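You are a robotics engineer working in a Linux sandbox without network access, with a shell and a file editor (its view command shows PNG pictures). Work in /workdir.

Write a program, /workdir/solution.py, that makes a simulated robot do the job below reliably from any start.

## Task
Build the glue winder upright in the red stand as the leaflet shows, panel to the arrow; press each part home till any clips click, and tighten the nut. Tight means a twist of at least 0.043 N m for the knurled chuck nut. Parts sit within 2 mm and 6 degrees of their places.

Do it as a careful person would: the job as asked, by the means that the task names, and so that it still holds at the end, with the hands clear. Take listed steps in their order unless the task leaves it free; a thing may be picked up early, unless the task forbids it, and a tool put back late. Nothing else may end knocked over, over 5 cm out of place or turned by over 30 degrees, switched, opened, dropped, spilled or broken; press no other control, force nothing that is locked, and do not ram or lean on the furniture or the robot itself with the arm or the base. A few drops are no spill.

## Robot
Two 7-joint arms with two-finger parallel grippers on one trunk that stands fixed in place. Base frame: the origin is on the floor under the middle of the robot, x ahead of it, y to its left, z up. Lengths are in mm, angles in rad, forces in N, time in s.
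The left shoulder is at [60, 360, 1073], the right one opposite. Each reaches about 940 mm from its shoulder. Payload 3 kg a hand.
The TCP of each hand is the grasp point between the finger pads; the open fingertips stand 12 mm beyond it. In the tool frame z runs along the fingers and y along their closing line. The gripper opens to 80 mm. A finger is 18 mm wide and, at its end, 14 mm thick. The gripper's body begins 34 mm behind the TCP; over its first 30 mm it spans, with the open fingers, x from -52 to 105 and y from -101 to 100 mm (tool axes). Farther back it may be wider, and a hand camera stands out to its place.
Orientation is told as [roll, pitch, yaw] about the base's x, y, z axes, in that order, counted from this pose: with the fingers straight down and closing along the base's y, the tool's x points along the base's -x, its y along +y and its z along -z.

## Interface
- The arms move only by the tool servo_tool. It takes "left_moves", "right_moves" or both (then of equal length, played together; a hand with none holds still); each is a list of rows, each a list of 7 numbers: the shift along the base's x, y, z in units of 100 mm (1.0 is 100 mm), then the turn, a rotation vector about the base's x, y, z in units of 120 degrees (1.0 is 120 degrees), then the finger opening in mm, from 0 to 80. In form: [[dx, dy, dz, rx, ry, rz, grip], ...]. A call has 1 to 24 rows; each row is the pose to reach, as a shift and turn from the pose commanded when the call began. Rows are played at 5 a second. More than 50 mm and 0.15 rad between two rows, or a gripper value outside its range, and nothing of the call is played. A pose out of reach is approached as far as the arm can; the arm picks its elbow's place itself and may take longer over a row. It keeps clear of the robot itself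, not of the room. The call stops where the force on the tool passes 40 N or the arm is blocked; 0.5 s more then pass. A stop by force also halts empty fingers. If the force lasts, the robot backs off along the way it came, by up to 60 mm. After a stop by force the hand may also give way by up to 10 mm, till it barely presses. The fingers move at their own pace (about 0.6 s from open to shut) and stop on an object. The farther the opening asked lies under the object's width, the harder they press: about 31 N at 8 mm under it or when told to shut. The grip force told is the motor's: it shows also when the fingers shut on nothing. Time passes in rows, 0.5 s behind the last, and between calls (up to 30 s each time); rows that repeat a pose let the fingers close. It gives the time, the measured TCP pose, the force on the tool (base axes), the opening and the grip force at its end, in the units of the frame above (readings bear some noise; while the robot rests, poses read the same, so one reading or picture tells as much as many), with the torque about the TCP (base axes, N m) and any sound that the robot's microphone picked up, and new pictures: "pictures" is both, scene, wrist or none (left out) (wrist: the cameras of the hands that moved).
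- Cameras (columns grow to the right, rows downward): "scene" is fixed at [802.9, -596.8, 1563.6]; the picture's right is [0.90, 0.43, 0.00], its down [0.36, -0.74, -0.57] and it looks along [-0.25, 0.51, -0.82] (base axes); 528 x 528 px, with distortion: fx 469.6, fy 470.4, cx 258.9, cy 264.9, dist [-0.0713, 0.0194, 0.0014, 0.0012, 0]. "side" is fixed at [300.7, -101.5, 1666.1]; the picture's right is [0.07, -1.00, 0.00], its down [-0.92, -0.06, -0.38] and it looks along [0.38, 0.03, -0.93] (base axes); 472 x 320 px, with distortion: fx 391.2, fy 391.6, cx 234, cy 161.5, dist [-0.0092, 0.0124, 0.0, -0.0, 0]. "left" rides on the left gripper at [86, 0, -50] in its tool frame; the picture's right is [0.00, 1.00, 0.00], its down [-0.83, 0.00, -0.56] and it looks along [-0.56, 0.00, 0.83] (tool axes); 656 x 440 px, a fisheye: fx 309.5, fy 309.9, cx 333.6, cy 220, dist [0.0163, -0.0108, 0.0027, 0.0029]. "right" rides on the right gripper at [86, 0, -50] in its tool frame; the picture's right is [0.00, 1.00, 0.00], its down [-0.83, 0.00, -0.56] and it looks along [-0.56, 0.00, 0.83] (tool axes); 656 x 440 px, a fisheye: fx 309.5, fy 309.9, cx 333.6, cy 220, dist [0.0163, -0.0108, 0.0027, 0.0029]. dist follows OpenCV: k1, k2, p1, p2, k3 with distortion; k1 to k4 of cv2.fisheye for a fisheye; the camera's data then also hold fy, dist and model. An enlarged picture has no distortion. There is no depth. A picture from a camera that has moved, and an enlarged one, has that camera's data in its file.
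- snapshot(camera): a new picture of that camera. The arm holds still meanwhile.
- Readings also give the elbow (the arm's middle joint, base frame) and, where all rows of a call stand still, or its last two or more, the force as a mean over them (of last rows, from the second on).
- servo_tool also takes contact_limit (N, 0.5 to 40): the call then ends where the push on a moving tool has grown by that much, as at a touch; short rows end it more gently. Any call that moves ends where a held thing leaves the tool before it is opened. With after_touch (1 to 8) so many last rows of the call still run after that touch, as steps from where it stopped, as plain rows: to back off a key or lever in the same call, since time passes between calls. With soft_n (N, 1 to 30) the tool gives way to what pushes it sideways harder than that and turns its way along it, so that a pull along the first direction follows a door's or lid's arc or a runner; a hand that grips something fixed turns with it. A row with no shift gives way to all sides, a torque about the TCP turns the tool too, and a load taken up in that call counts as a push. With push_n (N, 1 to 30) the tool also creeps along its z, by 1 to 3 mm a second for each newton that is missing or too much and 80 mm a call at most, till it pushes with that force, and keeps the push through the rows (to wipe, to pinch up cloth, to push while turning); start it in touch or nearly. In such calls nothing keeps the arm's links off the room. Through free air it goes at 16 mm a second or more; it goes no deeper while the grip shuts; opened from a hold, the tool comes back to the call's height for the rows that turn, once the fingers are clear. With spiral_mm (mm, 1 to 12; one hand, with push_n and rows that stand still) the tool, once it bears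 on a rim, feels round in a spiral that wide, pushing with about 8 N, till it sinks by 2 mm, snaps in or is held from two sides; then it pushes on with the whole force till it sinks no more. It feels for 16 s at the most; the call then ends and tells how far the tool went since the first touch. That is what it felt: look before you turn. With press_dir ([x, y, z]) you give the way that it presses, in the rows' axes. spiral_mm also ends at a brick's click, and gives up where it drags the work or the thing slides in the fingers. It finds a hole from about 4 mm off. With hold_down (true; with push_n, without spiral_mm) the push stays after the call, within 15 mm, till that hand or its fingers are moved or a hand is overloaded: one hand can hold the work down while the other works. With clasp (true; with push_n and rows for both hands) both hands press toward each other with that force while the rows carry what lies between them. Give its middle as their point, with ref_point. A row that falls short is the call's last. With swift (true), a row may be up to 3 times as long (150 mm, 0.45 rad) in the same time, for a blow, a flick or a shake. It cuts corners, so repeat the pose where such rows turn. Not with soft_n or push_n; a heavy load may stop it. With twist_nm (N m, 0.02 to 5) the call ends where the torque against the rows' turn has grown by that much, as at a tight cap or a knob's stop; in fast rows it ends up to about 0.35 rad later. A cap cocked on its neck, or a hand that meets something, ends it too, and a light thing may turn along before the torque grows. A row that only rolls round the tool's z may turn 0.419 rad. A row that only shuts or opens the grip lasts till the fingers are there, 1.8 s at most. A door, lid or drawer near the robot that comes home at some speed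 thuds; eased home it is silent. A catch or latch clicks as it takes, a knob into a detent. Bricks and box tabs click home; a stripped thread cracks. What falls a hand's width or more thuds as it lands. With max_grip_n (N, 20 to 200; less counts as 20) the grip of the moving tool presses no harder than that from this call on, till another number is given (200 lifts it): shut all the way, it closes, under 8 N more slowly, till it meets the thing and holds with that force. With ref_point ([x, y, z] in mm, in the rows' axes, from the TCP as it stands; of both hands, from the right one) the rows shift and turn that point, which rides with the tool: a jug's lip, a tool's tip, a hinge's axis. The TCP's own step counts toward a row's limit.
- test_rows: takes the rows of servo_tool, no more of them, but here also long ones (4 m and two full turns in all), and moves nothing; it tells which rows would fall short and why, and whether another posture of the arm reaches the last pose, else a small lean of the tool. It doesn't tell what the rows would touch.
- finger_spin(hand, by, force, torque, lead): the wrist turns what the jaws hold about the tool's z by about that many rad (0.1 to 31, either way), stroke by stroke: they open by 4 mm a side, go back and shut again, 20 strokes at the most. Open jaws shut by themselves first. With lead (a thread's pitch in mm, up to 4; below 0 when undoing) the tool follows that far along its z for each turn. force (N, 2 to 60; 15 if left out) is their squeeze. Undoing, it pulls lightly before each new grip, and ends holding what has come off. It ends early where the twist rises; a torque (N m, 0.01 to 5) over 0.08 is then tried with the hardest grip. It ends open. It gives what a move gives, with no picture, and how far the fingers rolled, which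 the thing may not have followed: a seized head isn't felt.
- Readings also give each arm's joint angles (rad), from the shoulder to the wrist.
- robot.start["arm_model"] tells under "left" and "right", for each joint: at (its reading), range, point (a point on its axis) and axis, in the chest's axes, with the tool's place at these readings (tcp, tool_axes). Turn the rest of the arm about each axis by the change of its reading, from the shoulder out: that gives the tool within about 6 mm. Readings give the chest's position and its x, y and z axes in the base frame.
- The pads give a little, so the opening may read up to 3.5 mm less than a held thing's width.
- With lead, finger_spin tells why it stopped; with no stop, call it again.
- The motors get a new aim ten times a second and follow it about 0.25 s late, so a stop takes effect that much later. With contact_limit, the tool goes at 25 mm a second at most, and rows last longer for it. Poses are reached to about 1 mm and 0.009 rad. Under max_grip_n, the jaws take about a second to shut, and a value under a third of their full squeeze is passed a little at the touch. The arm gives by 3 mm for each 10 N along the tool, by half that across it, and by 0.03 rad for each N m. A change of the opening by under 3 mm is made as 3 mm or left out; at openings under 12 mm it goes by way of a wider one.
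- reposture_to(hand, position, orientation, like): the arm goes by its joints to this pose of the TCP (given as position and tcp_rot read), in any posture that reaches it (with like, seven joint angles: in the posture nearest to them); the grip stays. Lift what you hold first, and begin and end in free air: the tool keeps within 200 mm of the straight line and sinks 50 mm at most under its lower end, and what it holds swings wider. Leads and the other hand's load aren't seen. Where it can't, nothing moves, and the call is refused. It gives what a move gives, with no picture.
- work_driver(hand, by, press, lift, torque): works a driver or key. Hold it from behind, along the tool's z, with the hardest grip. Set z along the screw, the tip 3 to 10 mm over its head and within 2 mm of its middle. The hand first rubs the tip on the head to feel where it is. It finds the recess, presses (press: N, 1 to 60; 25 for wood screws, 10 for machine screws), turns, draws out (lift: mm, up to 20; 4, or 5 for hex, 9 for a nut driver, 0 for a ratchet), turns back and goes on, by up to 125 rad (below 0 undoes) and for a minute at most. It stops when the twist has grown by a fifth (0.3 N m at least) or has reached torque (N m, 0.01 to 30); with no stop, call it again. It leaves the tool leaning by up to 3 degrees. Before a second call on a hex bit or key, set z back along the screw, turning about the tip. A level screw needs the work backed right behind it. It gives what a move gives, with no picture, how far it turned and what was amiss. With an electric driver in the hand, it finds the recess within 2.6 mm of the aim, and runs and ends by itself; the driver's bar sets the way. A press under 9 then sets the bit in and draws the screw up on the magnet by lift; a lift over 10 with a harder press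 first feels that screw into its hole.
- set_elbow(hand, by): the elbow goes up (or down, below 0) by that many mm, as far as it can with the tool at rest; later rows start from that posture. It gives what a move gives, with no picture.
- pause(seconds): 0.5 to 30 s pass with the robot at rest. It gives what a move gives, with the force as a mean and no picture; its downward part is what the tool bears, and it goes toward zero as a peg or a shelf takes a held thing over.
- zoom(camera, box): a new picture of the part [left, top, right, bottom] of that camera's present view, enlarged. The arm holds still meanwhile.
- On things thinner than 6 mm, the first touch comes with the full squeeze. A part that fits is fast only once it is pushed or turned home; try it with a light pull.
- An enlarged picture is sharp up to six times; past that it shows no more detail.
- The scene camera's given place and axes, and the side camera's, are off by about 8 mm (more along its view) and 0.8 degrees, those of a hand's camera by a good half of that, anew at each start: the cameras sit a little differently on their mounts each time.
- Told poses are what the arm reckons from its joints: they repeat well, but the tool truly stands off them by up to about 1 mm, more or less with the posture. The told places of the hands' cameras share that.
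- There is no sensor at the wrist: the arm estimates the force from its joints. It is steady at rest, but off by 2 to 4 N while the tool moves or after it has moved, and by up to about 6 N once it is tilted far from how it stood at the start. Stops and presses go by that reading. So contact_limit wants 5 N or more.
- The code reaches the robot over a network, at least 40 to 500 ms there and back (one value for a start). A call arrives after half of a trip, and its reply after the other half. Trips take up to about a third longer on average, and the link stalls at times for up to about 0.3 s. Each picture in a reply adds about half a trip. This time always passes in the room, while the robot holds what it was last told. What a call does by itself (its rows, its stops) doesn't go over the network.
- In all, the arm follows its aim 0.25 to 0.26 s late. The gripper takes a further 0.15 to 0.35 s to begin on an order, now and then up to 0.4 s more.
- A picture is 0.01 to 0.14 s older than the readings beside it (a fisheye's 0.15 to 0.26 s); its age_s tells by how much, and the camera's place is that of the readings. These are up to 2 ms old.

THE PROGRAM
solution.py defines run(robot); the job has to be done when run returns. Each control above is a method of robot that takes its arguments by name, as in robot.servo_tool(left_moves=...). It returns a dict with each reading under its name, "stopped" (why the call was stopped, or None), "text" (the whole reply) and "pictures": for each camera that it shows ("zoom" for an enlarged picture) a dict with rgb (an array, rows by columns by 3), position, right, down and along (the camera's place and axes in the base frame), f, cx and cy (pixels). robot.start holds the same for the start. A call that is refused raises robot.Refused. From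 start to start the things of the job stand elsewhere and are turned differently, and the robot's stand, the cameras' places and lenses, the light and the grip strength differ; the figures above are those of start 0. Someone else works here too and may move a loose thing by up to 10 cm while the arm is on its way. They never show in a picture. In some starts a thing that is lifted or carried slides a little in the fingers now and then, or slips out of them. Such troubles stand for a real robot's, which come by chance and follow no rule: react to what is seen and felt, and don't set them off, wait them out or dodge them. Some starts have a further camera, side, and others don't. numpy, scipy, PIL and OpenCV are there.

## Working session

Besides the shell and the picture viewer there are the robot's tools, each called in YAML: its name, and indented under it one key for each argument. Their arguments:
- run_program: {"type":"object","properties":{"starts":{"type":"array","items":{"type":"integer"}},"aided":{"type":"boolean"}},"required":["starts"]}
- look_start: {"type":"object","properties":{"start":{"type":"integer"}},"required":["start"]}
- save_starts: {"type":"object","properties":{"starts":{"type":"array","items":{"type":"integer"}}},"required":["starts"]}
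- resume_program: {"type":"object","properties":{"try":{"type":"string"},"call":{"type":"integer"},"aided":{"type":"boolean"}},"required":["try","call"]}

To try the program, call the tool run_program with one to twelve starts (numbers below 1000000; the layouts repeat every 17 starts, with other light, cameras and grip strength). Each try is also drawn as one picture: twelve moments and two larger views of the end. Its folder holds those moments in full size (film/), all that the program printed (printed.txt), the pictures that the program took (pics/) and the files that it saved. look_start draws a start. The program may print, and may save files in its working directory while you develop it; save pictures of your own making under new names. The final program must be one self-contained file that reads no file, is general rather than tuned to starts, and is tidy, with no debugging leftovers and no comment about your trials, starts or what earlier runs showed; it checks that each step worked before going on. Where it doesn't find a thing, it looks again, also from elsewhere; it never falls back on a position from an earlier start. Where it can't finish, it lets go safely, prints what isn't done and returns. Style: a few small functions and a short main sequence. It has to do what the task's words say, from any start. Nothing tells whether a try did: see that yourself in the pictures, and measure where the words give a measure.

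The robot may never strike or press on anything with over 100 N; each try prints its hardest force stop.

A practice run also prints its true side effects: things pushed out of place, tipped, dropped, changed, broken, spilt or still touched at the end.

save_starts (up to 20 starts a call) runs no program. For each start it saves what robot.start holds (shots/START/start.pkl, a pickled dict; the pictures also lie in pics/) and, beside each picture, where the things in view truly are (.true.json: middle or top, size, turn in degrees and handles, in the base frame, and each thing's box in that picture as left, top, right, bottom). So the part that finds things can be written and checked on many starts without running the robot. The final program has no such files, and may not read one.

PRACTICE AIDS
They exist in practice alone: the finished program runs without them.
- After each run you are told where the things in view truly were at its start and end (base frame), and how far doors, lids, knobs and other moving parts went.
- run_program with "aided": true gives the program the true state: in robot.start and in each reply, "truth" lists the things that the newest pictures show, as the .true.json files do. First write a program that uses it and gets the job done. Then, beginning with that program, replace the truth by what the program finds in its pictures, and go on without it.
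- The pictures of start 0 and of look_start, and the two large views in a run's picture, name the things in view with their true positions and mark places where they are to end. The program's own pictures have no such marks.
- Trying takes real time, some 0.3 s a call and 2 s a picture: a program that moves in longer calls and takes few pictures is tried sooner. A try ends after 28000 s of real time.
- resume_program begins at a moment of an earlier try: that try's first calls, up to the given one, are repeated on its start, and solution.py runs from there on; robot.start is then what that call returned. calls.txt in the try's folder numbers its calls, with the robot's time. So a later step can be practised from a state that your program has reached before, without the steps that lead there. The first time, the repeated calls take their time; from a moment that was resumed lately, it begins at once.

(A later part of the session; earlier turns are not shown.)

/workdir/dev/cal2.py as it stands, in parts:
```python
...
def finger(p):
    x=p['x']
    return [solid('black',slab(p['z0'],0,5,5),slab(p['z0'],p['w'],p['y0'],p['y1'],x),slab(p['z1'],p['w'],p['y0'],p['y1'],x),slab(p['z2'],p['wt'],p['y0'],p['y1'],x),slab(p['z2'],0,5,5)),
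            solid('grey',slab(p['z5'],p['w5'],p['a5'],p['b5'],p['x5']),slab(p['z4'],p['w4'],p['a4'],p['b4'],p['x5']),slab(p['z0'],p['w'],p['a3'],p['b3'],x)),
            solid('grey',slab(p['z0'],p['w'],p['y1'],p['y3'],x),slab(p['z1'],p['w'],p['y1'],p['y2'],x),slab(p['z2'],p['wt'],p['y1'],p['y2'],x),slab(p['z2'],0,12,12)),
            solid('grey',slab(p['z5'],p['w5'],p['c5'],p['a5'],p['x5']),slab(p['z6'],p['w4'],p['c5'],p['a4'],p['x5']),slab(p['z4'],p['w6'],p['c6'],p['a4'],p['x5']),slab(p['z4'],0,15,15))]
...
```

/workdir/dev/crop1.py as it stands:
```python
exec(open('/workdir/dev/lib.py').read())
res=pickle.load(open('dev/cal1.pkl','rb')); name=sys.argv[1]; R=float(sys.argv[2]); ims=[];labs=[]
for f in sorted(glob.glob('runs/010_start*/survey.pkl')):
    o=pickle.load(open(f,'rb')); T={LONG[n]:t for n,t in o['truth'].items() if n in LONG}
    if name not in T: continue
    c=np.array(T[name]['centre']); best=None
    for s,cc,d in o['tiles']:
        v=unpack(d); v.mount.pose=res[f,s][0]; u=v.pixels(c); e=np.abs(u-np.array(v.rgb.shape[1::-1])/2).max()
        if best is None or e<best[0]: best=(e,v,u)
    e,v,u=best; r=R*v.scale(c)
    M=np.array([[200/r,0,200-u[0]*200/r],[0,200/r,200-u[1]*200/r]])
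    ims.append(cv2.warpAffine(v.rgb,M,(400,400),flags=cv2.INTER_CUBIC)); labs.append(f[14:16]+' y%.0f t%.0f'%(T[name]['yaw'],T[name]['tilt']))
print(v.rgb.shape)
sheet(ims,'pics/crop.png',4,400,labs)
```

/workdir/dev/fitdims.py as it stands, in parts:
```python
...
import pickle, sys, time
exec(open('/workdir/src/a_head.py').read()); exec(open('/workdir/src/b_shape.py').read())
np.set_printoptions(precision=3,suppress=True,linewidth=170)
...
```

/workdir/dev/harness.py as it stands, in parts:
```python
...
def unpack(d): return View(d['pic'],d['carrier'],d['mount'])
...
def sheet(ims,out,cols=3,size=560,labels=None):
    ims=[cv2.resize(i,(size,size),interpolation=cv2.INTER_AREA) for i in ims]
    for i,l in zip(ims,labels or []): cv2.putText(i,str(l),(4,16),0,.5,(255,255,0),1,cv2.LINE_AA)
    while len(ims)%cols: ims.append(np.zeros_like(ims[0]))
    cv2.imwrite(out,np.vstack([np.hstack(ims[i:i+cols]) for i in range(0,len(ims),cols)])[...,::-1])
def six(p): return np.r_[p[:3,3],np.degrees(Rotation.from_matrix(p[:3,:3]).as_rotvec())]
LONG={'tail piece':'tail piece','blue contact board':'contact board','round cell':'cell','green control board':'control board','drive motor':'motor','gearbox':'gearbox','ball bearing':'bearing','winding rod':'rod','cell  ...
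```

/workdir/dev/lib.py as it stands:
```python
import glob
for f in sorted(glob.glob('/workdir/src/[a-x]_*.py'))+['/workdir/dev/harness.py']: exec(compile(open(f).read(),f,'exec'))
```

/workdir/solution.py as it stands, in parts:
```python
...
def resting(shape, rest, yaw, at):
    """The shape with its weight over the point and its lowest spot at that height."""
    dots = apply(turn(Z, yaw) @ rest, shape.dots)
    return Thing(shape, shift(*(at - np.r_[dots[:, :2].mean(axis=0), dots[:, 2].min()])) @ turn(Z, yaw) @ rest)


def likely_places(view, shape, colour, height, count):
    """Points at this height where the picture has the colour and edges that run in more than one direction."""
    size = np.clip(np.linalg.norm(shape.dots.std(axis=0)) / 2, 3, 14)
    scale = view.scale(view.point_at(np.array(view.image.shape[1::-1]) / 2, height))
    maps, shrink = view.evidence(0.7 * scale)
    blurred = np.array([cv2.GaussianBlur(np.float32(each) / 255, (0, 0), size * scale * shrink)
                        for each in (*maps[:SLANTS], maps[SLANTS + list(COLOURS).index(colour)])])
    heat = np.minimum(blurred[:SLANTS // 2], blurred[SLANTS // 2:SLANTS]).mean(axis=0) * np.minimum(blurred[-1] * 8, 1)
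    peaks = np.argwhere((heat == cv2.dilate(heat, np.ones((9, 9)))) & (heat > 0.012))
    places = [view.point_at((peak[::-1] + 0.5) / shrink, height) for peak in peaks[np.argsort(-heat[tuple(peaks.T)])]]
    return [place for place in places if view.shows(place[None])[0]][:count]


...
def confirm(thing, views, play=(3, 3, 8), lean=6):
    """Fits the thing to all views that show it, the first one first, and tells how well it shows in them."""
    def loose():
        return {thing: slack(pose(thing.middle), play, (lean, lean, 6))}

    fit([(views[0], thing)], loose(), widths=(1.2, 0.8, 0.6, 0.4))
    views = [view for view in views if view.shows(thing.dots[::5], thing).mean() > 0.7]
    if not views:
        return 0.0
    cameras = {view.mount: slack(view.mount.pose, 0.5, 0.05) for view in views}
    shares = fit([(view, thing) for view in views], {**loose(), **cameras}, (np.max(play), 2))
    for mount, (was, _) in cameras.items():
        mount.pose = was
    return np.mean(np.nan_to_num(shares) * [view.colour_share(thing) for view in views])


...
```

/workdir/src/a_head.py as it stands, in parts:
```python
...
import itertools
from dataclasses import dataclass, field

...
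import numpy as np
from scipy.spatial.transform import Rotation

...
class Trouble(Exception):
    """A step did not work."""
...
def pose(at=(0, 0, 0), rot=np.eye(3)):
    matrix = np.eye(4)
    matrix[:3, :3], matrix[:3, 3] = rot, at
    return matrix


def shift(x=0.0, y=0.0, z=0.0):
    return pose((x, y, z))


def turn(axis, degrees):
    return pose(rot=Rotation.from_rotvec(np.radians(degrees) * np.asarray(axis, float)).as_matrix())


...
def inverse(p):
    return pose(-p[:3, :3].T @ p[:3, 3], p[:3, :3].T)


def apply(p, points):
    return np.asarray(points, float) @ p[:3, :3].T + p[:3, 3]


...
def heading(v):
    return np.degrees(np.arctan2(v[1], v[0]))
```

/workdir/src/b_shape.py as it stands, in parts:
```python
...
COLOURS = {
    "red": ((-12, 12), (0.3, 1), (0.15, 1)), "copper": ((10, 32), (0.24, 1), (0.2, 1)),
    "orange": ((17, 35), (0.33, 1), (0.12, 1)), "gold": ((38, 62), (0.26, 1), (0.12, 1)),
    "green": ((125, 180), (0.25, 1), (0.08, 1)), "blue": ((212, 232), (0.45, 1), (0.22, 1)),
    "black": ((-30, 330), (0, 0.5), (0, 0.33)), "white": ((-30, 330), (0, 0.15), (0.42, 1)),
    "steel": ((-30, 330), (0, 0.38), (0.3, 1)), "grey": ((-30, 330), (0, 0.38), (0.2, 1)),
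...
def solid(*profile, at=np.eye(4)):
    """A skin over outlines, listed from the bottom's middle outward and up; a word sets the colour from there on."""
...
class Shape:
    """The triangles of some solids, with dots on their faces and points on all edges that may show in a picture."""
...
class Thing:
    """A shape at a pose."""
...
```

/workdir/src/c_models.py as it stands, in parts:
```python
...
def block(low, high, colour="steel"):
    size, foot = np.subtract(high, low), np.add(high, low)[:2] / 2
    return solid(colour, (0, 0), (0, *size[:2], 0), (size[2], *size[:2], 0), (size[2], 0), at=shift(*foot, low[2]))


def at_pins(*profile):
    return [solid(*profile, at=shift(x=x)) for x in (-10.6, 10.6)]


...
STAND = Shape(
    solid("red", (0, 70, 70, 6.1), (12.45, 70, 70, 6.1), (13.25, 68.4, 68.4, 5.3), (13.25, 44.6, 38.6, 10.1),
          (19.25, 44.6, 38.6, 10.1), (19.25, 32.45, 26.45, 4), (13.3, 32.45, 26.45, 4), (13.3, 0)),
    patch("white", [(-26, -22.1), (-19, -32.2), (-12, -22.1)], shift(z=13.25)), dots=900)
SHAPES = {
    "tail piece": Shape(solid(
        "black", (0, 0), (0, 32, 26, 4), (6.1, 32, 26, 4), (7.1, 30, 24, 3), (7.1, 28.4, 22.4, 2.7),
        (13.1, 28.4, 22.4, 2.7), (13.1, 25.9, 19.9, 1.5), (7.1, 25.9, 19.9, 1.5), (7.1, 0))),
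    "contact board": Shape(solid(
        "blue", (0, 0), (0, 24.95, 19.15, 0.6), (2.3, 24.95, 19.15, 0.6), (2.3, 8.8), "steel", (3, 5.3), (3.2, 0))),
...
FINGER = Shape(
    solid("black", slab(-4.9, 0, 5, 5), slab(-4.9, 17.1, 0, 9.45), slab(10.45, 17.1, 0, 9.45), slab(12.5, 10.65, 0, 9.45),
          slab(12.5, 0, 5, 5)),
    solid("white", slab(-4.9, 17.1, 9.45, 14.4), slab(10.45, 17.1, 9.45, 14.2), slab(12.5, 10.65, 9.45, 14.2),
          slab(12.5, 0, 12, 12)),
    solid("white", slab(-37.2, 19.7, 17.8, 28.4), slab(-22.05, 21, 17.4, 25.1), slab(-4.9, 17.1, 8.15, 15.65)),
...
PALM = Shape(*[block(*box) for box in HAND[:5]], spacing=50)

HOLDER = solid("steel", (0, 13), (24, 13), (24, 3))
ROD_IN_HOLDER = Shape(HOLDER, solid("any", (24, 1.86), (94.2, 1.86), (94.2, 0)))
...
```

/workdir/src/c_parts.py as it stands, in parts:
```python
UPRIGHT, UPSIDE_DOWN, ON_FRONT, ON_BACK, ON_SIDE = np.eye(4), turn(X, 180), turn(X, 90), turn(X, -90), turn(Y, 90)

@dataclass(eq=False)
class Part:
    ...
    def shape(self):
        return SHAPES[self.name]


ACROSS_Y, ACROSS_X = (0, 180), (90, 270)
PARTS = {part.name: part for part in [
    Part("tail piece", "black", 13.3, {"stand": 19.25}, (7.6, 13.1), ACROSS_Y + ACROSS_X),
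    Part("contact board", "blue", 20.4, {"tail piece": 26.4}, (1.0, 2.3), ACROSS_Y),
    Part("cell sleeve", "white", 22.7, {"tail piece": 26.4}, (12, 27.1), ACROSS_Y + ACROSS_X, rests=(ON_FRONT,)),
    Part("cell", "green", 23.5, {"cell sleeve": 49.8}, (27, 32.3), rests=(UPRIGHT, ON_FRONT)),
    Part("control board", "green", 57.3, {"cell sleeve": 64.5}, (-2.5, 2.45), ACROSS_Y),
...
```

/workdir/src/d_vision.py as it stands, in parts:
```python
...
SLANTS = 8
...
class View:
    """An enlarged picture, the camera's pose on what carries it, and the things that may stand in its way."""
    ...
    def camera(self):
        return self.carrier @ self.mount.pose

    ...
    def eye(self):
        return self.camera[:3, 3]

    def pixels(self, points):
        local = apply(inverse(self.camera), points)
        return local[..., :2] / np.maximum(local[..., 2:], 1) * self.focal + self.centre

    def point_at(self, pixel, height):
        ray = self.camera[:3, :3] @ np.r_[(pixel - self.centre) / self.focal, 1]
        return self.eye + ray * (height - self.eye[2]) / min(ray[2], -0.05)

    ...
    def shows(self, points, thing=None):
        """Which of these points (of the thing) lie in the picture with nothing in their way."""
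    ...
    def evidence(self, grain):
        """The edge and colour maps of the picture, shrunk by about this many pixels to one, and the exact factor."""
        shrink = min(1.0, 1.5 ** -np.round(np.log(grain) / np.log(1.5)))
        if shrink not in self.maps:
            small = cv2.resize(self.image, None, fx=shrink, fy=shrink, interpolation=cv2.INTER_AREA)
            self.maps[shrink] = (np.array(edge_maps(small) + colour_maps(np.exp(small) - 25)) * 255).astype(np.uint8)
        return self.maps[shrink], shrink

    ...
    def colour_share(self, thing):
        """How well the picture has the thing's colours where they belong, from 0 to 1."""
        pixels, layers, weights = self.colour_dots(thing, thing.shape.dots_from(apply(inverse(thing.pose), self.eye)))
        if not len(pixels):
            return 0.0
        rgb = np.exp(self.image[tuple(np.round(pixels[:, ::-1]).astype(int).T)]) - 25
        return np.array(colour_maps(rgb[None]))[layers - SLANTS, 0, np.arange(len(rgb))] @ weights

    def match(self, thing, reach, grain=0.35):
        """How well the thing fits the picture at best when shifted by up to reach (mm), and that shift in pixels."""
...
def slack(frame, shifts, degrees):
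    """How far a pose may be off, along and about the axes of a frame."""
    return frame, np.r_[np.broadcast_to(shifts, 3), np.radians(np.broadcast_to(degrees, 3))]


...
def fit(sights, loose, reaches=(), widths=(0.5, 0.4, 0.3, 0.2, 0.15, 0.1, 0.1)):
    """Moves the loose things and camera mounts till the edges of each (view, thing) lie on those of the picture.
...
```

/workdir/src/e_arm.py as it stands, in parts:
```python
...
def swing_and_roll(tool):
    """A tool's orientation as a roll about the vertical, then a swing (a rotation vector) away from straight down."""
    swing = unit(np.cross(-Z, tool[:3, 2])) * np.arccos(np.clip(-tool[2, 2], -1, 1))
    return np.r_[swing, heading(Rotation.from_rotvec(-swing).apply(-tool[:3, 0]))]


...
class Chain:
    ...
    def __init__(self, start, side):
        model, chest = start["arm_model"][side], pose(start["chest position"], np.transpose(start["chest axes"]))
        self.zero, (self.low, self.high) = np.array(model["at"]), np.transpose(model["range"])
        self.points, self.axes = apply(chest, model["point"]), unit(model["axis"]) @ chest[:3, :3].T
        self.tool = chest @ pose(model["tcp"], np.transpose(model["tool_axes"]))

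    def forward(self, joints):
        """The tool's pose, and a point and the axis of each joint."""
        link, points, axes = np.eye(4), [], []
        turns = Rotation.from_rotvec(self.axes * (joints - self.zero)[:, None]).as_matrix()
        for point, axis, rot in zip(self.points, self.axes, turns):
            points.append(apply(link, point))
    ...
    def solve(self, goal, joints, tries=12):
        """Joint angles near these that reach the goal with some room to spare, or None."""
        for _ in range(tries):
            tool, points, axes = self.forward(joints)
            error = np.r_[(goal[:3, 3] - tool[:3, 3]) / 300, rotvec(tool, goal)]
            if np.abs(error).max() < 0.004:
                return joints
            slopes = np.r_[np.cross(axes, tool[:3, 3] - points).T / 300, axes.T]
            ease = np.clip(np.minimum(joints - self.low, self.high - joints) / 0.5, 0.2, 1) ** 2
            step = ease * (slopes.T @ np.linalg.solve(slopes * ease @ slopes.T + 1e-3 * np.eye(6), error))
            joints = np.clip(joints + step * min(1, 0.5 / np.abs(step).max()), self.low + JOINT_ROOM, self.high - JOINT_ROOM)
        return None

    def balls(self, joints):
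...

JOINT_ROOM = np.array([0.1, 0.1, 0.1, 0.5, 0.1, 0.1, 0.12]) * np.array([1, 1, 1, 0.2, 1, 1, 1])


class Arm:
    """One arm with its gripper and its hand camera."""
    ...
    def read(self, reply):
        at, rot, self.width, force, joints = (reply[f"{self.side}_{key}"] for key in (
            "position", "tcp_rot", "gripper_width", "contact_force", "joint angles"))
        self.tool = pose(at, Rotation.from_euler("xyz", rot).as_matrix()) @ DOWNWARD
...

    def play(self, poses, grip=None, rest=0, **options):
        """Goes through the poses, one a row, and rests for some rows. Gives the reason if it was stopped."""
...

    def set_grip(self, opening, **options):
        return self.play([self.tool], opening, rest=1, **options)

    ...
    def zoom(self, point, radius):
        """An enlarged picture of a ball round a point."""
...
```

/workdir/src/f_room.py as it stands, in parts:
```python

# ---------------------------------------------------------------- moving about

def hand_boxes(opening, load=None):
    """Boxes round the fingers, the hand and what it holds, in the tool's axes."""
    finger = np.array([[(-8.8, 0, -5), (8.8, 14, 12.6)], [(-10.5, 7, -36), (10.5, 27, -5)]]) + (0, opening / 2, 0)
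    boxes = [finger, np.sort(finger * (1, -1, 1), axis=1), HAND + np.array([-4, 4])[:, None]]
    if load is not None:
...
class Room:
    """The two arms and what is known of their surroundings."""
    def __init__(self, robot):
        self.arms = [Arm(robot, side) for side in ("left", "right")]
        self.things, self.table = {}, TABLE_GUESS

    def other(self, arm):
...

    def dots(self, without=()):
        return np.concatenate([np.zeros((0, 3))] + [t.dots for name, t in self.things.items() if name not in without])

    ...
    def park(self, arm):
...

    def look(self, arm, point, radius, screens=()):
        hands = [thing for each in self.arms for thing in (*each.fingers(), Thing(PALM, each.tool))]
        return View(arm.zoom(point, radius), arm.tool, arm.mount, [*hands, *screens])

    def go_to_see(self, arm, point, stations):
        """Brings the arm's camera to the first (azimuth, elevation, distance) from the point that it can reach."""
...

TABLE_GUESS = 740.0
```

View /workdir/pics/crop.png

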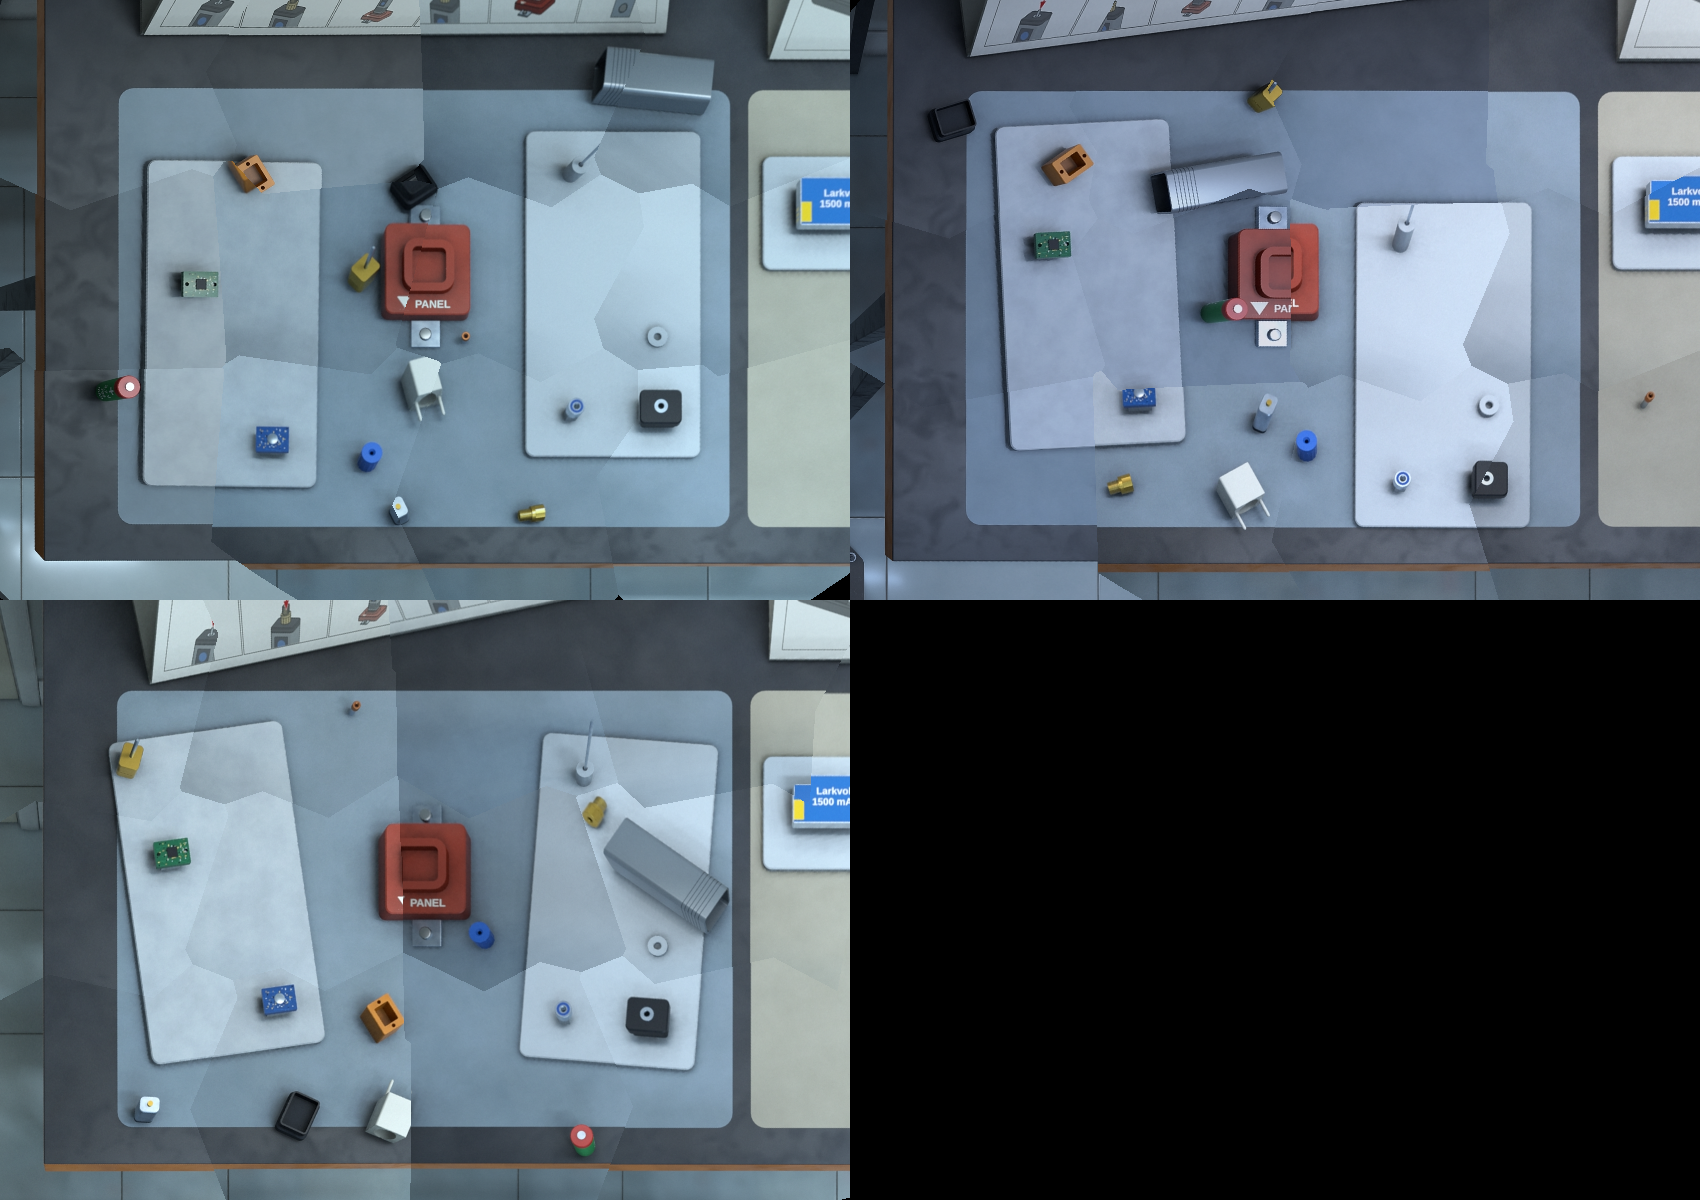

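```bash
cd /workdir && python3 - <<'EOF'
p='src/c_models.py'; s=open(p).read()
a=s.index('HOLDER = ')
s=s[:a]+'''ROD_IN_HOLDER = Shape(solid("grey", (0, 13), (24, 13), (24, 3)), solid("any", (24, 1.86), (94.2, 1.86), (94.2, 0)))
BOLTS = Shape(block((-11, -53, 0), (11, 53, 3)), *[post(0, y, 9, 7) for y in (-44.5, 44.5)], dots=500)
BOARD = Shape(solid("any", (0, 140, 260, 6), (5, 140, 260, 6), (5, 0)), spacing=4)
POSTS = {"left board": Shape(post(35, -98, 12, 12.5), post(-35, 30, 12, 12.5), dots=150),
         "right board": Shape(post(-35, -97, 10, 12.5), post(35, -97, 16, 10), post(35, -38, 17, 12), post(-35, 97, 13, 29))}
LEAFLET = Shape(solid("white", (-2, 0), (-2, 420, 326, 0), (0, 420, 326, 0), (0, 0), at=turn(X, 54) @ shift(y=163)),
                spacing=8, dots=2500)
NEXT_KIT = Shape(block((268, -95, 0), (480, 98, 20)), block((260, 168, 0), (700, 360, 270)), spacing=100, dots=3000)
'''
s=s.replace('''def at_pins''','''def post(x, y, width, height):
    return solid("any", (0, width), (height, width), (height, 0), at=shift(x, y))


def at_pins''')
open(p,'w').write(s)
EOF
cat > src/d_wsearch.py <<'EOF'


# ---------------------------------------------------------------- finding things

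def resting(shape, rest, yaw, at):
    """The shape with its weight over the point and its lowest spot at that height."""
    dots = apply(turn(Z, yaw) @ rest, shape.dots)
    return Thing(shape, shift(*(at - np.r_[dots[:, :2].mean(axis=0), dots[:, 2].min()])) @ turn(Z, yaw) @ rest)


def turned(thing, degrees):
    """The thing, turned about the vertical through its middle."""
    return Thing(thing.shape, pose(thing.middle) @ turn(Z, degrees) @ pose(-thing.middle) @ thing.pose)


def likely_places(view, shape, colour, height):
    """Points at this height where the picture has the colour and edges that run in more than one direction."""
    size = np.clip(np.linalg.norm(shape.dots.std(axis=0)) / 2, 3, 14)
    scale = view.scale(view.point_at(np.array(view.image.shape[1::-1]) / 2, height))
    maps, shrink = view.evidence(0.7 * scale)
    blurred = np.array([cv2.GaussianBlur(np.float32(each) / 255, (0, 0), size * scale * shrink)
                        for each in (*maps[:SLANTS], maps[SLANTS + list(COLOURS).index(colour)])])
    heat = np.minimum(blurred[:SLANTS // 2], blurred[SLANTS // 2:SLANTS]).mean(axis=0) * np.minimum(blurred[-1] * 8, 1)
    peaks = np.argwhere((heat == cv2.dilate(heat, np.ones((9, 9)))) & (heat > 0.006))
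    places = np.reshape([view.point_at((peak[::-1] + 0.5) / shrink, height)
                         for peak in peaks[np.argsort(-heat[tuple(peaks.T)])]], (-1, 3))
    return places[view.shows(places)]


def best_match(view, things, reach, grain):
    """That of the things which fits the view best when shifted level by up to reach, so shifted, with its score."""
    (score, offset), thing = max(((view.match(thing, reach, grain), thing) for thing in things), key=lambda pair: pair[0][0])
    place = view.point_at(view.pixels(thing.middle) + offset, thing.middle[2])
    return score, Thing(thing.shape, pose(place - thing.middle) @ thing.pose)


def confirm(thing, views, play=(3, 3, 8), lean=6):
    """Fits the thing to all views that show it, the first one first, and tells how well it shows in them."""
    def loose():
        return {thing: slack(pose(thing.middle), play, (lean, lean, 6))}

    fit([(views[0], thing)], loose(), widths=(1.2, 0.8, 0.6, 0.4))
    views = [view for view in views if view.shows(thing.dots[::5], thing).mean() > 0.6]
    if not views:
        return 0.0
    cameras = {view.mount: slack(view.mount.pose, 0.5, 0.05) for view in views}
    shares = fit([(view, thing) for view in views], {**loose(), **cameras}, (np.max(play), 2))
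    for mount, (was, _) in cameras.items():
        mount.pose = was
    return np.mean(np.nan_to_num(shares) * [view.colour_share(thing) for view in views])


def search(views, shape, colour, stances, height, allowed=lambda point: True, places=4):
    """The likeliest poses of the shape in these views, for some (rest, yaw), each with its score and the best first."""
    size, matches, found = np.linalg.norm(shape.dots.std(axis=0)), [], []
    things = [resting(shape, rest, yaw, height * Z) for rest, yaw in stances]
    for view in views:
        for place in list(filter(allowed, likely_places(view, shape, colour, height)))[:places]:
            feet = [view.point_at(view.pixels(place), thing.dots[:, 2].mean()) * (1, 1, 0) for thing in things]
            there = [Thing(shape, pose(foot) @ thing.pose) for foot, thing in zip(feet, things)]
            matches.append((*best_match(view, there, 3 + size, np.clip(size / 20, 0.5, 1.5)), view))
    for score, thing, view in sorted(matches, key=lambda match: -match[0])[:2 * places]:
        if score > 0.15 and not any(good > 0.5 and np.linalg.norm(thing.middle - other.middle) < 12 for good, other in found):
            twins = [thing, turned(thing, 180)] if abs(thing.pose[2, 2]) < 0.5 else [thing]
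            found += [(confirm(twin, [view] + [other for other in views if other is not view]), twin) for twin in twins]
    return sorted(found, key=lambda pair: -pair[0])
EOF
cat > src/h_survey.py <<'EOF'


# ---------------------------------------------------------------- getting to know the table

def view_from_above(room, arm, point, radius, away=330):
    """A picture of a place on the table from the arm's side, or None if the arm can't get there."""
    facing = heading(point - arm.chain.points[0])
    stations = [(facing + aside, elevation, away + more)
                for more in (0, 90, 220) for elevation in (62, 52, 72, 40) for aside in (0, 30, -30)]
    return room.look(arm, point, radius) if room.go_to_see(arm, point, stations) else None


def find_stand(room):
    """Finds the stand in wide views of the table and checks it from nearer. Gives the wide views."""
    for ahead, aside in ((600, 170), (520, 330), (720, 60)):
        views = [view_from_above(room, arm, np.array([ahead, side * aside, room.table]), 450, away=480)
                 for arm, side in zip(room.arms, (1, -1))]
        views = [view for view in views if view]
        for _, stand in search(views, STAND, "red", [(UPRIGHT, yaw) for yaw in range(0, 90, 10)], room.table)[:3]:
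            view = view_from_above(room, room.nearest_arm(stand.middle), stand.middle, 90)
            if not view:
                continue
            quarters = [best_match(view, [turned(stand, quarter + a) for a in (-6, -3, 0, 3, 6)], 30, 0.8)[1]
                        for quarter in (0, 90, 180, 270)]
            score, stand = max(((confirm(each, [view], lean=0.1), each) for each in quarters), key=lambda pair: pair[0])
            if score > 0.25:
                room.things.update({"stand": stand, "leaflet": Thing(LEAFLET, stand.pose @ shift(y=160)),
                                    "next kit": Thing(NEXT_KIT, stand.pose)})
                return views
    raise Trouble("the red stand is nowhere to be seen")


def calibrate(room, arm):
    """Finds how the camera truly sits on the hand, from pictures of the fingers, and then the stand by that camera."""
    stand, fingers, sights = room.things["stand"], [], []
    facing = heading(stand.middle - arm.chain.points[0])
    for opening, asides in zip((70, 50, 30), ((0, 15, -15), (70, 55, 40, 25, 10), (-70, -55, -40, -25, -10))):
        if room.go_to_see(arm, stand.middle, [(facing + aside, elevation, away) for away, elevation in (
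                (260, 55), (380, 45), (550, 40)) for aside in asides]):
            sights.append((room.look(arm, stand.middle, 65), stand))
        arm.set_grip(opening, rest=3)
        view = View(arm.zoom(arm.tool[:3, 3], opening / 2 + 32), np.eye(4), arm.mount, [Thing(PALM, np.eye(4))])
        fingers += [(view, Thing(FINGER, inverse(arm.tool) @ finger.pose)) for finger in arm.fingers()]
    mount = Thing(None, arm.mount)
    for view, _ in fingers + sights:
        view.mount = mount
    if np.nanmean(fit(fingers, {mount: slack(mount.pose, 4, 0.6)}, (7, 3, 1.5))) < 0.3:
        raise Trouble(f"the {arm.side} camera doesn't show its fingers where they should be")
    arm.mount, arm.lens_found = mount.pose, True
    fit(sights, {stand: slack(stand.pose, 20, (0.1, 0.1, 3))}, (25, 4, 2))


def find_fixtures(room, overviews, views):
    """Finds the leaflet and the two boards, each near its place round the stand."""
    stand = room.things["stand"].pose
    room.table = stand[2, 3]
    room.things.update({"bolts": Thing(BOLTS, stand), "next kit": Thing(NEXT_KIT, stand)})
    for name, shape, at in (("leaflet", LEAFLET, (-10, 195)), ("left board", BOARD, (-150, -15)), ("right board", BOARD, (155, -25))):
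        guesses = [Thing(shape, stand @ shift(*at) @ turn(Z, yaw)) for yaw in np.arange(-15, 15.1, 1.5)]
        found = [best_match(view, guesses, 90, 2.5)[1] for view in overviews]
        scores = [np.nanmean(np.r_[0, fit([(view, thing) for view in overviews + views], {thing: slack(
            thing.pose, (10, 10, 0.1), (0.01, 0.01, 2))}, widths=(6, 5, 4, 3, 2, 1.5, 1))]) for thing in found]
        thing = found[np.argmax(scores)]
        room.things[name] = thing if shape is LEAFLET else Thing(POSTS[name], thing.pose)


def identify(room, parts, views, tumbled=False):
    """Notes those of the parts that the views show, the surest first and no two in one place."""
    def candidates(part, places):
        shape = ROD_IN_HOLDER if part.name == "rod" and not tumbled else part.shape
        found = search(views, shape, part.colour, part.stances(tumbled), room.table + 4, room.on_table, places)
        return [(score, part, Thing(part.shape, thing.pose)) for score, thing in found]

    for least, places in ((0.42, 4), (0.22, 7)):
        for view in views:
            view.screens += [thing for thing in room.things.values() if thing not in view.screens]
        found = [each for part in parts if part.name not in room.things for each in candidates(part, places)]
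        for score, part, thing in sorted(found, key=lambda each: -each[0]):
            if score > least and part.name not in room.things and room.has_place_for(part, thing):
                room.things[part.name] = thing


def scan(room, places, away=330):
    """Views of these places (in the stand's axes), each by the arm nearest to it."""
    points, views = apply(room.things["stand"].pose, places), []
    for arm in room.arms:
        mine = [point for point in points if room.nearest_arm(point) is arm]
        if mine:
            room.park(room.other(arm))
        views += [view_from_above(room, arm, point, 0.41 * away, away) for point in mine]
    return [view for view in views if view]


TILES = [(x, y, 0) for i, x in enumerate((-240, -80, 80, 240)) for y in (-150, -10, 130)[::(-1) ** i]]


def survey(room):
    overviews = find_stand(room)
    for arm in sorted(room.arms, key=lambda arm: arm is room.nearest_arm(room.things["stand"].middle)):
        room.park(room.other(arm))
        calibrate(room, arm)
    for view, arm in zip(overviews, room.arms):
        view.mount.pose = arm.mount
    views = scan(room, TILES)
    find_fixtures(room, overviews, views)
    identify(room, PARTS.values(), views)
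EOF
python3 - <<'EOF'
p='/workdir/src/c_parts.py'; s=open(p).read()
s=s.replace('''        return SHAPES[self.name]
''','''        return SHAPES[self.name]

    def stances(self, tumbled):
        """The rests and yaws in which to look for it: the likely ones, or all if it may have tumbled."""
        rests = (UPRIGHT, UPSIDE_DOWN, ON_FRONT, *((ON_BACK, ON_SIDE) if self.sides else ())) if tumbled else self.rests
        count = int(np.clip(self.shape.radius, 12, 30))
        return [(rest, 180 * i / count) for rest in rests
                for i in range(2 * count if abs(rest[2, 2]) < 0.5 else count if self.sides else 1)]
''')
open(p,'w').write(s)
p='/workdir/src/e_arm.py'; s=open(p).read()
s=s.replace('''    def set_grip(self, opening, **options):
        return self.play([self.tool], opening, rest=1, **options)''','''    def set_grip(self, opening, rest=1, **options):
        return self.play([self.tool], opening, rest, **options)''')
s=s.replace('''JOINT_ROOM = np.array([0.1, 0.1, 0.1, 0.5, 0.1, 0.1, 0.12]) * np.array([1, 1, 1, 0.2, 1, 1, 1])


''','')
s=s.replace('''        self.zero, (self.low, self.high) = np.array(model["at"]), np.transpose(model["range"])
''','''        self.zero, (low, high) = np.array(model["at"]), np.transpose(model["range"])
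        self.low, self.high = low + (0.1, 0.1, 0.1, 0.6, 0.1, 0.1, 0.12), high - 0.12
''')
s=s.replace('''self.low + JOINT_ROOM, self.high - JOINT_ROOM)
        return None
''','''self.low, self.high)
        return None

    def reach(self, goal):
        """Joint angles that reach the goal with the elbow up, or None."""
        facing, middle = np.radians(heading(goal[:3, 3] - self.points[0])), (self.low[6] + self.high[6]) / 2
        roll = (facing + np.radians(swing_and_roll(goal)[3]) - middle + np.pi) % (2 * np.pi) - np.pi + middle
        return self.solve(goal, np.clip([facing, 0.6, 0, 1.9, 0, 0.65, roll], self.low, self.high), tries=25)
''')
open(p,'w').write(s)
p='/workdir/src/f_room.py'; s=open(p).read()
s=s.replace('''    def dots(self, without=()):''','''    def nearest_arm(self, point):
        return min(self.arms, key=lambda arm: np.linalg.norm(arm.chain.points[0] - point))

    def on_table(self, point):
        x, y, _ = apply(inverse(self.things["stand"].pose), point)
        return -315 < x < 400 and -240 < y < 240

    def has_place_for(self, part, thing):
        """Whether a part may be there: on the table, not in another thing and not where it was looked for in vain."""
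        others = cKDTree(self.dots(without=POSTS))
        return (self.on_table(thing.middle) and -3 < thing.dots[:, 2].min() - self.table < 25
                and np.mean(others.query(thing.dots)[0] < 2) < 0.15
                and all(np.linalg.norm(thing.middle - miss) > 6 for miss in self.misses.get(part.name, ())))

    def dots(self, without=()):''')
s=s.replace("self.things, self.table = {}, TABLE_GUESS","self.things, self.misses, self.table = {}, {}, TABLE_HEIGHT")
s=s.replace('''

TABLE_GUESS = 740.0
''','')
s=s.replace('''moving about

''','''moving about

TABLE_HEIGHT = 740.0  # a first guess, till the stand is found


''')
s=s.replace('''        return View(arm.zoom(point, radius), arm.tool, arm.mount, [*hands, *screens])''','''        return View(arm.zoom(point, radius), arm.tool, arm.mount, [*hands, *screens])''')
open(p,'w').write(s)
p='/workdir/src/a_head.py'; s=open(p).read()
s=s.replace("from scipy.spatial.transform","from scipy.spatial import cKDTree\nfrom scipy.spatial.transform").replace("dataclass, field","dataclass")
open(p,'w').write(s)
EOF
sed -i 's/arm.mount, arm.lens_found = mount.pose, True/arm.mount = mount.pose/' src/h_survey.py
cat > dev/det2.py <<'EOF'
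import os; os.environ['OPENBLAS_NUM_THREADS']='1'
exec(open('/workdir/dev/lib.py').read()); cv2.setNumThreads(1)
import types,resource,json
res=pickle.load(open('dev/cal1.pkl','rb'))
_search=search; LOG=[]
def search(views,shape,*a,**k):
    r=_search(views,shape,*a,**k); LOG.extend((shape,s,t) for s,t in r); return r
for k in sys.argv[1:]:
    f=f'runs/010_start{k}/survey.pkl'; o=pickle.load(open(f,'rb')); S=res[f,'right'][1]; views=[]; wide=[]; LOG.clear()
    def mk(s,d):
        v=unpack(d); v.mount.pose=res[f,s][0]; v.screens=[Thing(FINGER,v.carrier@turn(Z,a)@shift(y=40)) for a in(0,180)]+[Thing(PALM,v.carrier)]; return v
    views=[mk(s,d) for s,c,d in o['tiles']]; wide=[mk(s,d) for s,d in o['wide'][1::2]]
    room=Room(types.SimpleNamespace(start=o['start'])); room.things['stand']=Thing(STAND,S)
    T={LONG.get(n,n):t for n,t in o['truth'].items()}; t0=time.time()
    find_fixtures(room,wide,views); t1=time.time()
    print(k,{n:six(inverse(S)@room.things[n].pose)[[0,1,5]].round(1).tolist() for n in('leaflet','left board','right board')},[(n[:5],apply(inverse(S),T[n]['centre']).round()[:2].tolist(),round(T[n]['yaw']-heading(S[:3,0]))) for n in('leaflet','grey parts board') if n in T])
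    identify(room,PARTS.values(),views); line=''
    for n in PARTS:
        if n not in room.things: line+=' !!MISSING %s'%n; continue
        t=room.things[n]; sc=[s for sh,s,x in LOG if x.pose is t.pose][0]; e=np.linalg.norm(t.middle-T[n]['centre']) if n in T else -1
        bad=max([s for sh,s,x in LOG if (sh is t.shape or n=='rod' and sh is ROD_IN_HOLDER) and np.linalg.norm(x.middle-t.middle)>8]+[0])
        line+=' %s %.2f/%.2f%s'%(n[:9],sc,bad,' !!OFF %.0f'%e if e>4 else '')
        if n in('housing','cell sleeve'): line+=' (a%.0f)'%np.degrees(np.arccos(np.clip((turn(Z,T[n]['yaw'])@turn(X,T[n]['tilt']))[:3,2]@t.pose[:3,2],-1,1)))
    print('  ',line,'%.0f+%.0fs'%(t1-t0,time.time()-t1),resource.getrusage(0).ru_maxrss//1000,'MB',flush=True)
EOF
(python3 dev/det2.py 18 19 20 21 22 23 > /tmp/a.txt 2>&1 &  python3 dev/det2.py 24 25 26 29 31 33 > /tmp/b.txt 2>&1; wait); cat /tmp/a.txt /tmp/b.txt
```

```text
18 {'leaflet': [-14.4, 188.7, -3.3], 'left board': [-149.7, -14.8, -0.1], 'right board': [135.3, -13.5, -1.1]} [('leafl', [-10.0, 285.0], -3), ('grey ', [137.0, -13.0], -1)]
    tail piec 0.51/0.08 contact b 0.61/0.17 cell slee 0.47/0.18 (a0) cell 0.58/0.00 control b 0.54/0.00 motor mou 0.67/0.00 motor 0.40/0.14 gearbox 0.54/0.13 !!MISSING bearing housing 0.45/0.27 (a1) nose piec 0.61/0.23 !!OFF 4 chuck bod 0.50/0.28 collet 0.46/0.17 rod 0.26/0.25 !!OFF 388 nut 0.62/0.25 1+58s 474 MB
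19 {'leaflet': [-21.2, 194.2, 0.3], 'left board': [-155.6, -38.6, -0.8], 'right board': [149.3, -15.5, -0.0]} [('leafl', [-17.0, 288.0], 0), ('grey ', [151.0, -15.0], 0)]
    tail piec 0.48/0.27 contact b 0.54/0.12 cell slee 0.39/0.29 (a1) cell 0.65/0.13 control b 0.54/0.12 motor mou 0.63/0.00 motor 0.34/0.19 gearbox 0.50/0.17 !!MISSING bearing housing 0.44/0.17 (a1) nose piec 0.59/0.19 !!MISSING chuck body collet 0.40/0.22 !!MISSING rod nut 0.65/0.28 1+78s 518 MB
20 {'leaflet': [-37.7, 205.6, -4.5], 'left board': [-150.4, -15.3, 0.0], 'right board': [149.3, -15.6, 0.0]} [('leafl', [-22.0, 300.0], -4), ('grey ', [149.0, -15.0], 0)]
    tail piec 0.51/0.24 contact b 0.56/0.14 cell slee 0.58/0.39 !!OFF 340 (a103) cell 0.51/0.15 control b 0.57/0.08 motor mou 0.69/0.13 motor 0.41/0.23 gearbox 0.45/0.16 !!MISSING bearing !!MISSING housing nose piec 0.55/0.27 !!OFF 4 chuck bod 0.55/0.38 collet 0.36/0.19 rod 0.66/0.21 nut 0.71/0.22 1+75s 518 MB
21 {'leaflet': [0.2, 194.3, 0.3], 'left board': [-150.2, -15.8, 0.1], 'right board': [159.4, -27.5, -1.3]} [('leafl', [-4.0, 290.0], 1), ('grey ', [160.0, -27.0], -1)]
    tail piec 0.53/0.25 contact b 0.62/0.11 cell slee 0.51/0.11 (a0) cell 0.54/0.13 control b 0.49/0.00 motor mou 0.69/0.10 motor 0.39/0.19 gearbox 0.57/0.09 !!MISSING bearing !!MISSING housing nose piec 0.62/0.30 chuck bod 0.48/0.19 collet 0.50/0.24 rod 0.60/0.12 nut 0.65/0.00 1+69s 518 MB
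22 {'leaflet': [-2.2, 212.5, -4.1], 'left board': [-150.3, -16.0, -0.1], 'right board': [149.7, -16.1, 0.1]} [('leafl', [4.0, 306.0], -4), ('grey ', [150.0, -15.0], 0)]
    tail piec 0.42/0.25 contact b 0.46/0.23 cell slee 0.30/0.14 (a0) !!MISSING cell control b 0.58/0.10 motor mou 0.66/0.00 motor 0.39/0.24 gearbox 0.55/0.08 !!MISSING bearing housing 0.52/0.23 (a0) nose piec 0.62/0.17 chuck bod 0.48/0.14 collet 0.40/0.16 rod 0.70/0.20 nut 0.70/0.14 1+63s 518 MB
23 {'leaflet': [-8.0, 206.8, -1.3], 'left board': [-152.7, -15.6, -0.1], 'right board': [173.6, -48.8, -0.6]} [('leafl', [18.0, 302.0], -1), ('grey ', [175.0, 15.0], -2)]
    tail piec 0.55/0.25 contact b 0.56/0.22 cell slee 0.47/0.23 (a0) !!MISSING cell control b 0.52/0.00 !!MISSING motor mount motor 0.44/0.23 gearbox 0.64/0.11 bearing 0.44/0.00 housing 0.33/0.27 !!OFF 18 (a4) nose piec 0.62/0.22 chuck bod 0.48/0.22 collet 0.52/0.17 rod 0.55/0.16 nut 0.69/0.00 1+68s 518 MB
24 {'leaflet': [4.4, 173.6, 1.0], 'left board': [-140.1, -42.6, 2.4], 'right board': [174.1, -79.2, 3.0]} [('leafl', [10.0, 269.0], 1), ('grey ', [174.0, -78.0], 3)]
    tail piec 0.54/0.26 contact b 0.55/0.22 cell slee 0.50/0.41 (a1) cell 0.55/0.13 control b 0.53/0.11 motor mou 0.73/0.00 motor 0.49/0.13 gearbox 0.58/0.00 !!MISSING bearing housing 0.46/0.23 (a1) nose piec 0.59/0.23 chuck bod 0.53/0.23 collet 0.55/0.28 rod 0.37/0.24 !!OFF 387 nut 0.66/0.26 1+52s 450 MB
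25 {'leaflet': [10.8, 183.3, -5.5], 'left board': [-150.3, -15.3, 0.1], 'right board': [164.3, 14.5, 2.9]} [('leafl', [18.0, 278.0], -5), ('grey ', [165.0, 0.0], 3)]
    tail piec 0.48/0.26 contact b 0.58/0.15 cell slee 0.51/0.40 (a1) cell 0.59/0.00 control b 0.56/0.00 motor mou 0.69/0.00 motor 0.39/0.16 gearbox 0.54/0.08 bearing 0.44/0.14 housing 0.33/0.28 (a180) nose piec 0.59/0.22 chuck bod 0.46/0.27 collet 0.46/0.18 rod 0.54/0.17 nut 0.60/0.24 1+102s 485 MB
26 {'leaflet': [-34.0, 203.6, 7.3], 'left board': [-148.6, -7.4, 3.0], 'right board': [133.9, -72.5, -0.3]} [('leafl', [-49.0, 298.0], 7), ('grey ', [134.0, -71.0], 0)]
    tail piec 0.37/0.31 contact b 0.57/0.26 cell slee 0.34/0.26 (a0) cell 0.51/0.00 control b 0.48/0.07 motor mou 0.72/0.00 motor 0.36/0.24 gearbox 0.59/0.06 !!MISSING bearing housing 0.53/0.24 (a1) nose piec 0.62/0.24 chuck bod 0.51/0.17 collet 0.54/0.19 !!MISSING rod nut 0.65/0.22 1+73s 491 MB
29 {'leaflet': [-11.5, 197.8, 11.6], 'left board': [-167.1, -14.5, 8.0], 'right board': [155.2, -21.3, -4.4]} [('leafl', [-33.0, 290.0], 12), ('grey ', [154.0, -20.0], -4)]
    tail piec 0.57/0.21 contact b 0.50/0.08 cell slee 0.63/0.16 (a0) cell 0.62/0.17 control b 0.62/0.00 motor mou 0.66/0.00 motor 0.43/0.19 gearbox 0.57/0.00 bearing 0.29/0.12 housing 0.41/0.32 (a1) nose piec 0.55/0.35 !!OFF 5 chuck bod 0.46/0.21 collet 0.41/0.22 rod 0.55/0.18 nut 0.67/0.00 1+74s 491 MB
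31 {'leaflet': [-47.1, 211.5, -4.5], 'left board': [-150.0, -16.1, 0.1], 'right board': [147.2, -5.6, -0.0]} [('grey ', [147.0, -7.0], 0)]
    tail piec 0.50/0.00 contact b 0.51/0.12 cell slee 0.58/0.43 (a0) !!MISSING cell control b 0.66/0.00 motor mou 0.68/0.00 !!MISSING motor gearbox 0.55/0.12 !!MISSING bearing housing 0.29/0.31 !!OFF 199 (a90) nose piec 0.58/0.23 chuck bod 0.28/0.22 collet 0.46/0.23 rod 0.44/0.42 nut 0.67/0.22 1+88s 491 MB
33 {'leaflet': [-48.1, 180.5, 5.1], 'left board': [-149.7, -16.1, 0.2], 'right board': [167.5, 0.7, 0.9]} [('leafl', [-59.0, 273.0], 5), ('grey ', [167.0, 1.0], 1)]
    tail piec 0.54/0.26 contact b 0.64/0.16 cell slee 0.52/0.17 (a0) cell 0.56/0.17 control b 0.66/0.00 motor mou 0.65/0.00 motor 0.41/0.19 gearbox 0.58/0.14 !!MISSING bearing housing 0.24/0.31 !!OFF 181 (a4) nose piec 0.61/0.26 chuck bod 0.42/0.32 collet 0.48/0.18 rod 0.54/0.31 nut 0.63/0.22 1+69s 491 MB
```

```bash
cd /workdir && python3 dev/crop1.py rod 90 && cp pics/crop.png pics/crop_a.png && python3 - <<'EOF'
exec(open('/workdir/dev/lib.py').read())
res=pickle.load(open('dev/cal1.pkl','rb')); ims=[];labs=[]
for k,name in ((22,'cell'),(23,'cell'),(31,'cell'),(23,'motor mount'),(19,'chuck body'),(31,'motor'),(31,'chuck body'),(20,'cell sleeve')):
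    f=f'runs/010_start{k}/survey.pkl'; S=res[f,'right'][1]
    o=pickle.load(open(f,'rb')); T={LONG[n]:t for n,t in o['truth'].items() if n in LONG}
    c=np.array(T[name]['centre']); best=None; print(k,name,apply(inverse(S),c),T[name]['tilt'])
    for s,cc,d in o['tiles']:
        v=unpack(d); v.mount.pose=res[f,s][0]; u=v.pixels(c); e=np.abs(u-328).max()
        if best is None or e<best[0]: best=(e,v,u)
    e,v,u=best; r=50*v.scale(c)
    M=np.array([[200/r,0,200-u[0]*200/r],[0,200/r,200-u[1]*200/r]])
    ims.append(cv2.warpAffine(v.rgb,M,(400,400),flags=cv2.INTER_CUBIC)); labs.append(f'{k} {name}')
sheet(ims,'pics/crop.png',4,400,labs)
a=cv2.imread('pics/crop_a.png'); b=cv2.imread('pics/crop.png'); cv2.imwrite('pics/crop.png',cv2.resize(np.vstack([a,b]),None,fx=.7,fy=.7,interpolation=cv2.INTER_AREA))
EOF
```

```text
(656, 656, 3)
22 cell [ -6.69 111.98  16.86] 0
23 cell [-267.38  -42.25   16.16] 0
31 cell [  16.43 -190.08   15.25] 0
23 motor mount [-259.94 -173.07    5.88] 0
19 chuck body [  84.04 -191.2     5.78] 94
31 motor [  21.35 -105.08    9.22] 0
31 chuck body [69.24  4.97  6.19] 116
20 cell sleeve [-55.07 -59.7    9.61] 90
```

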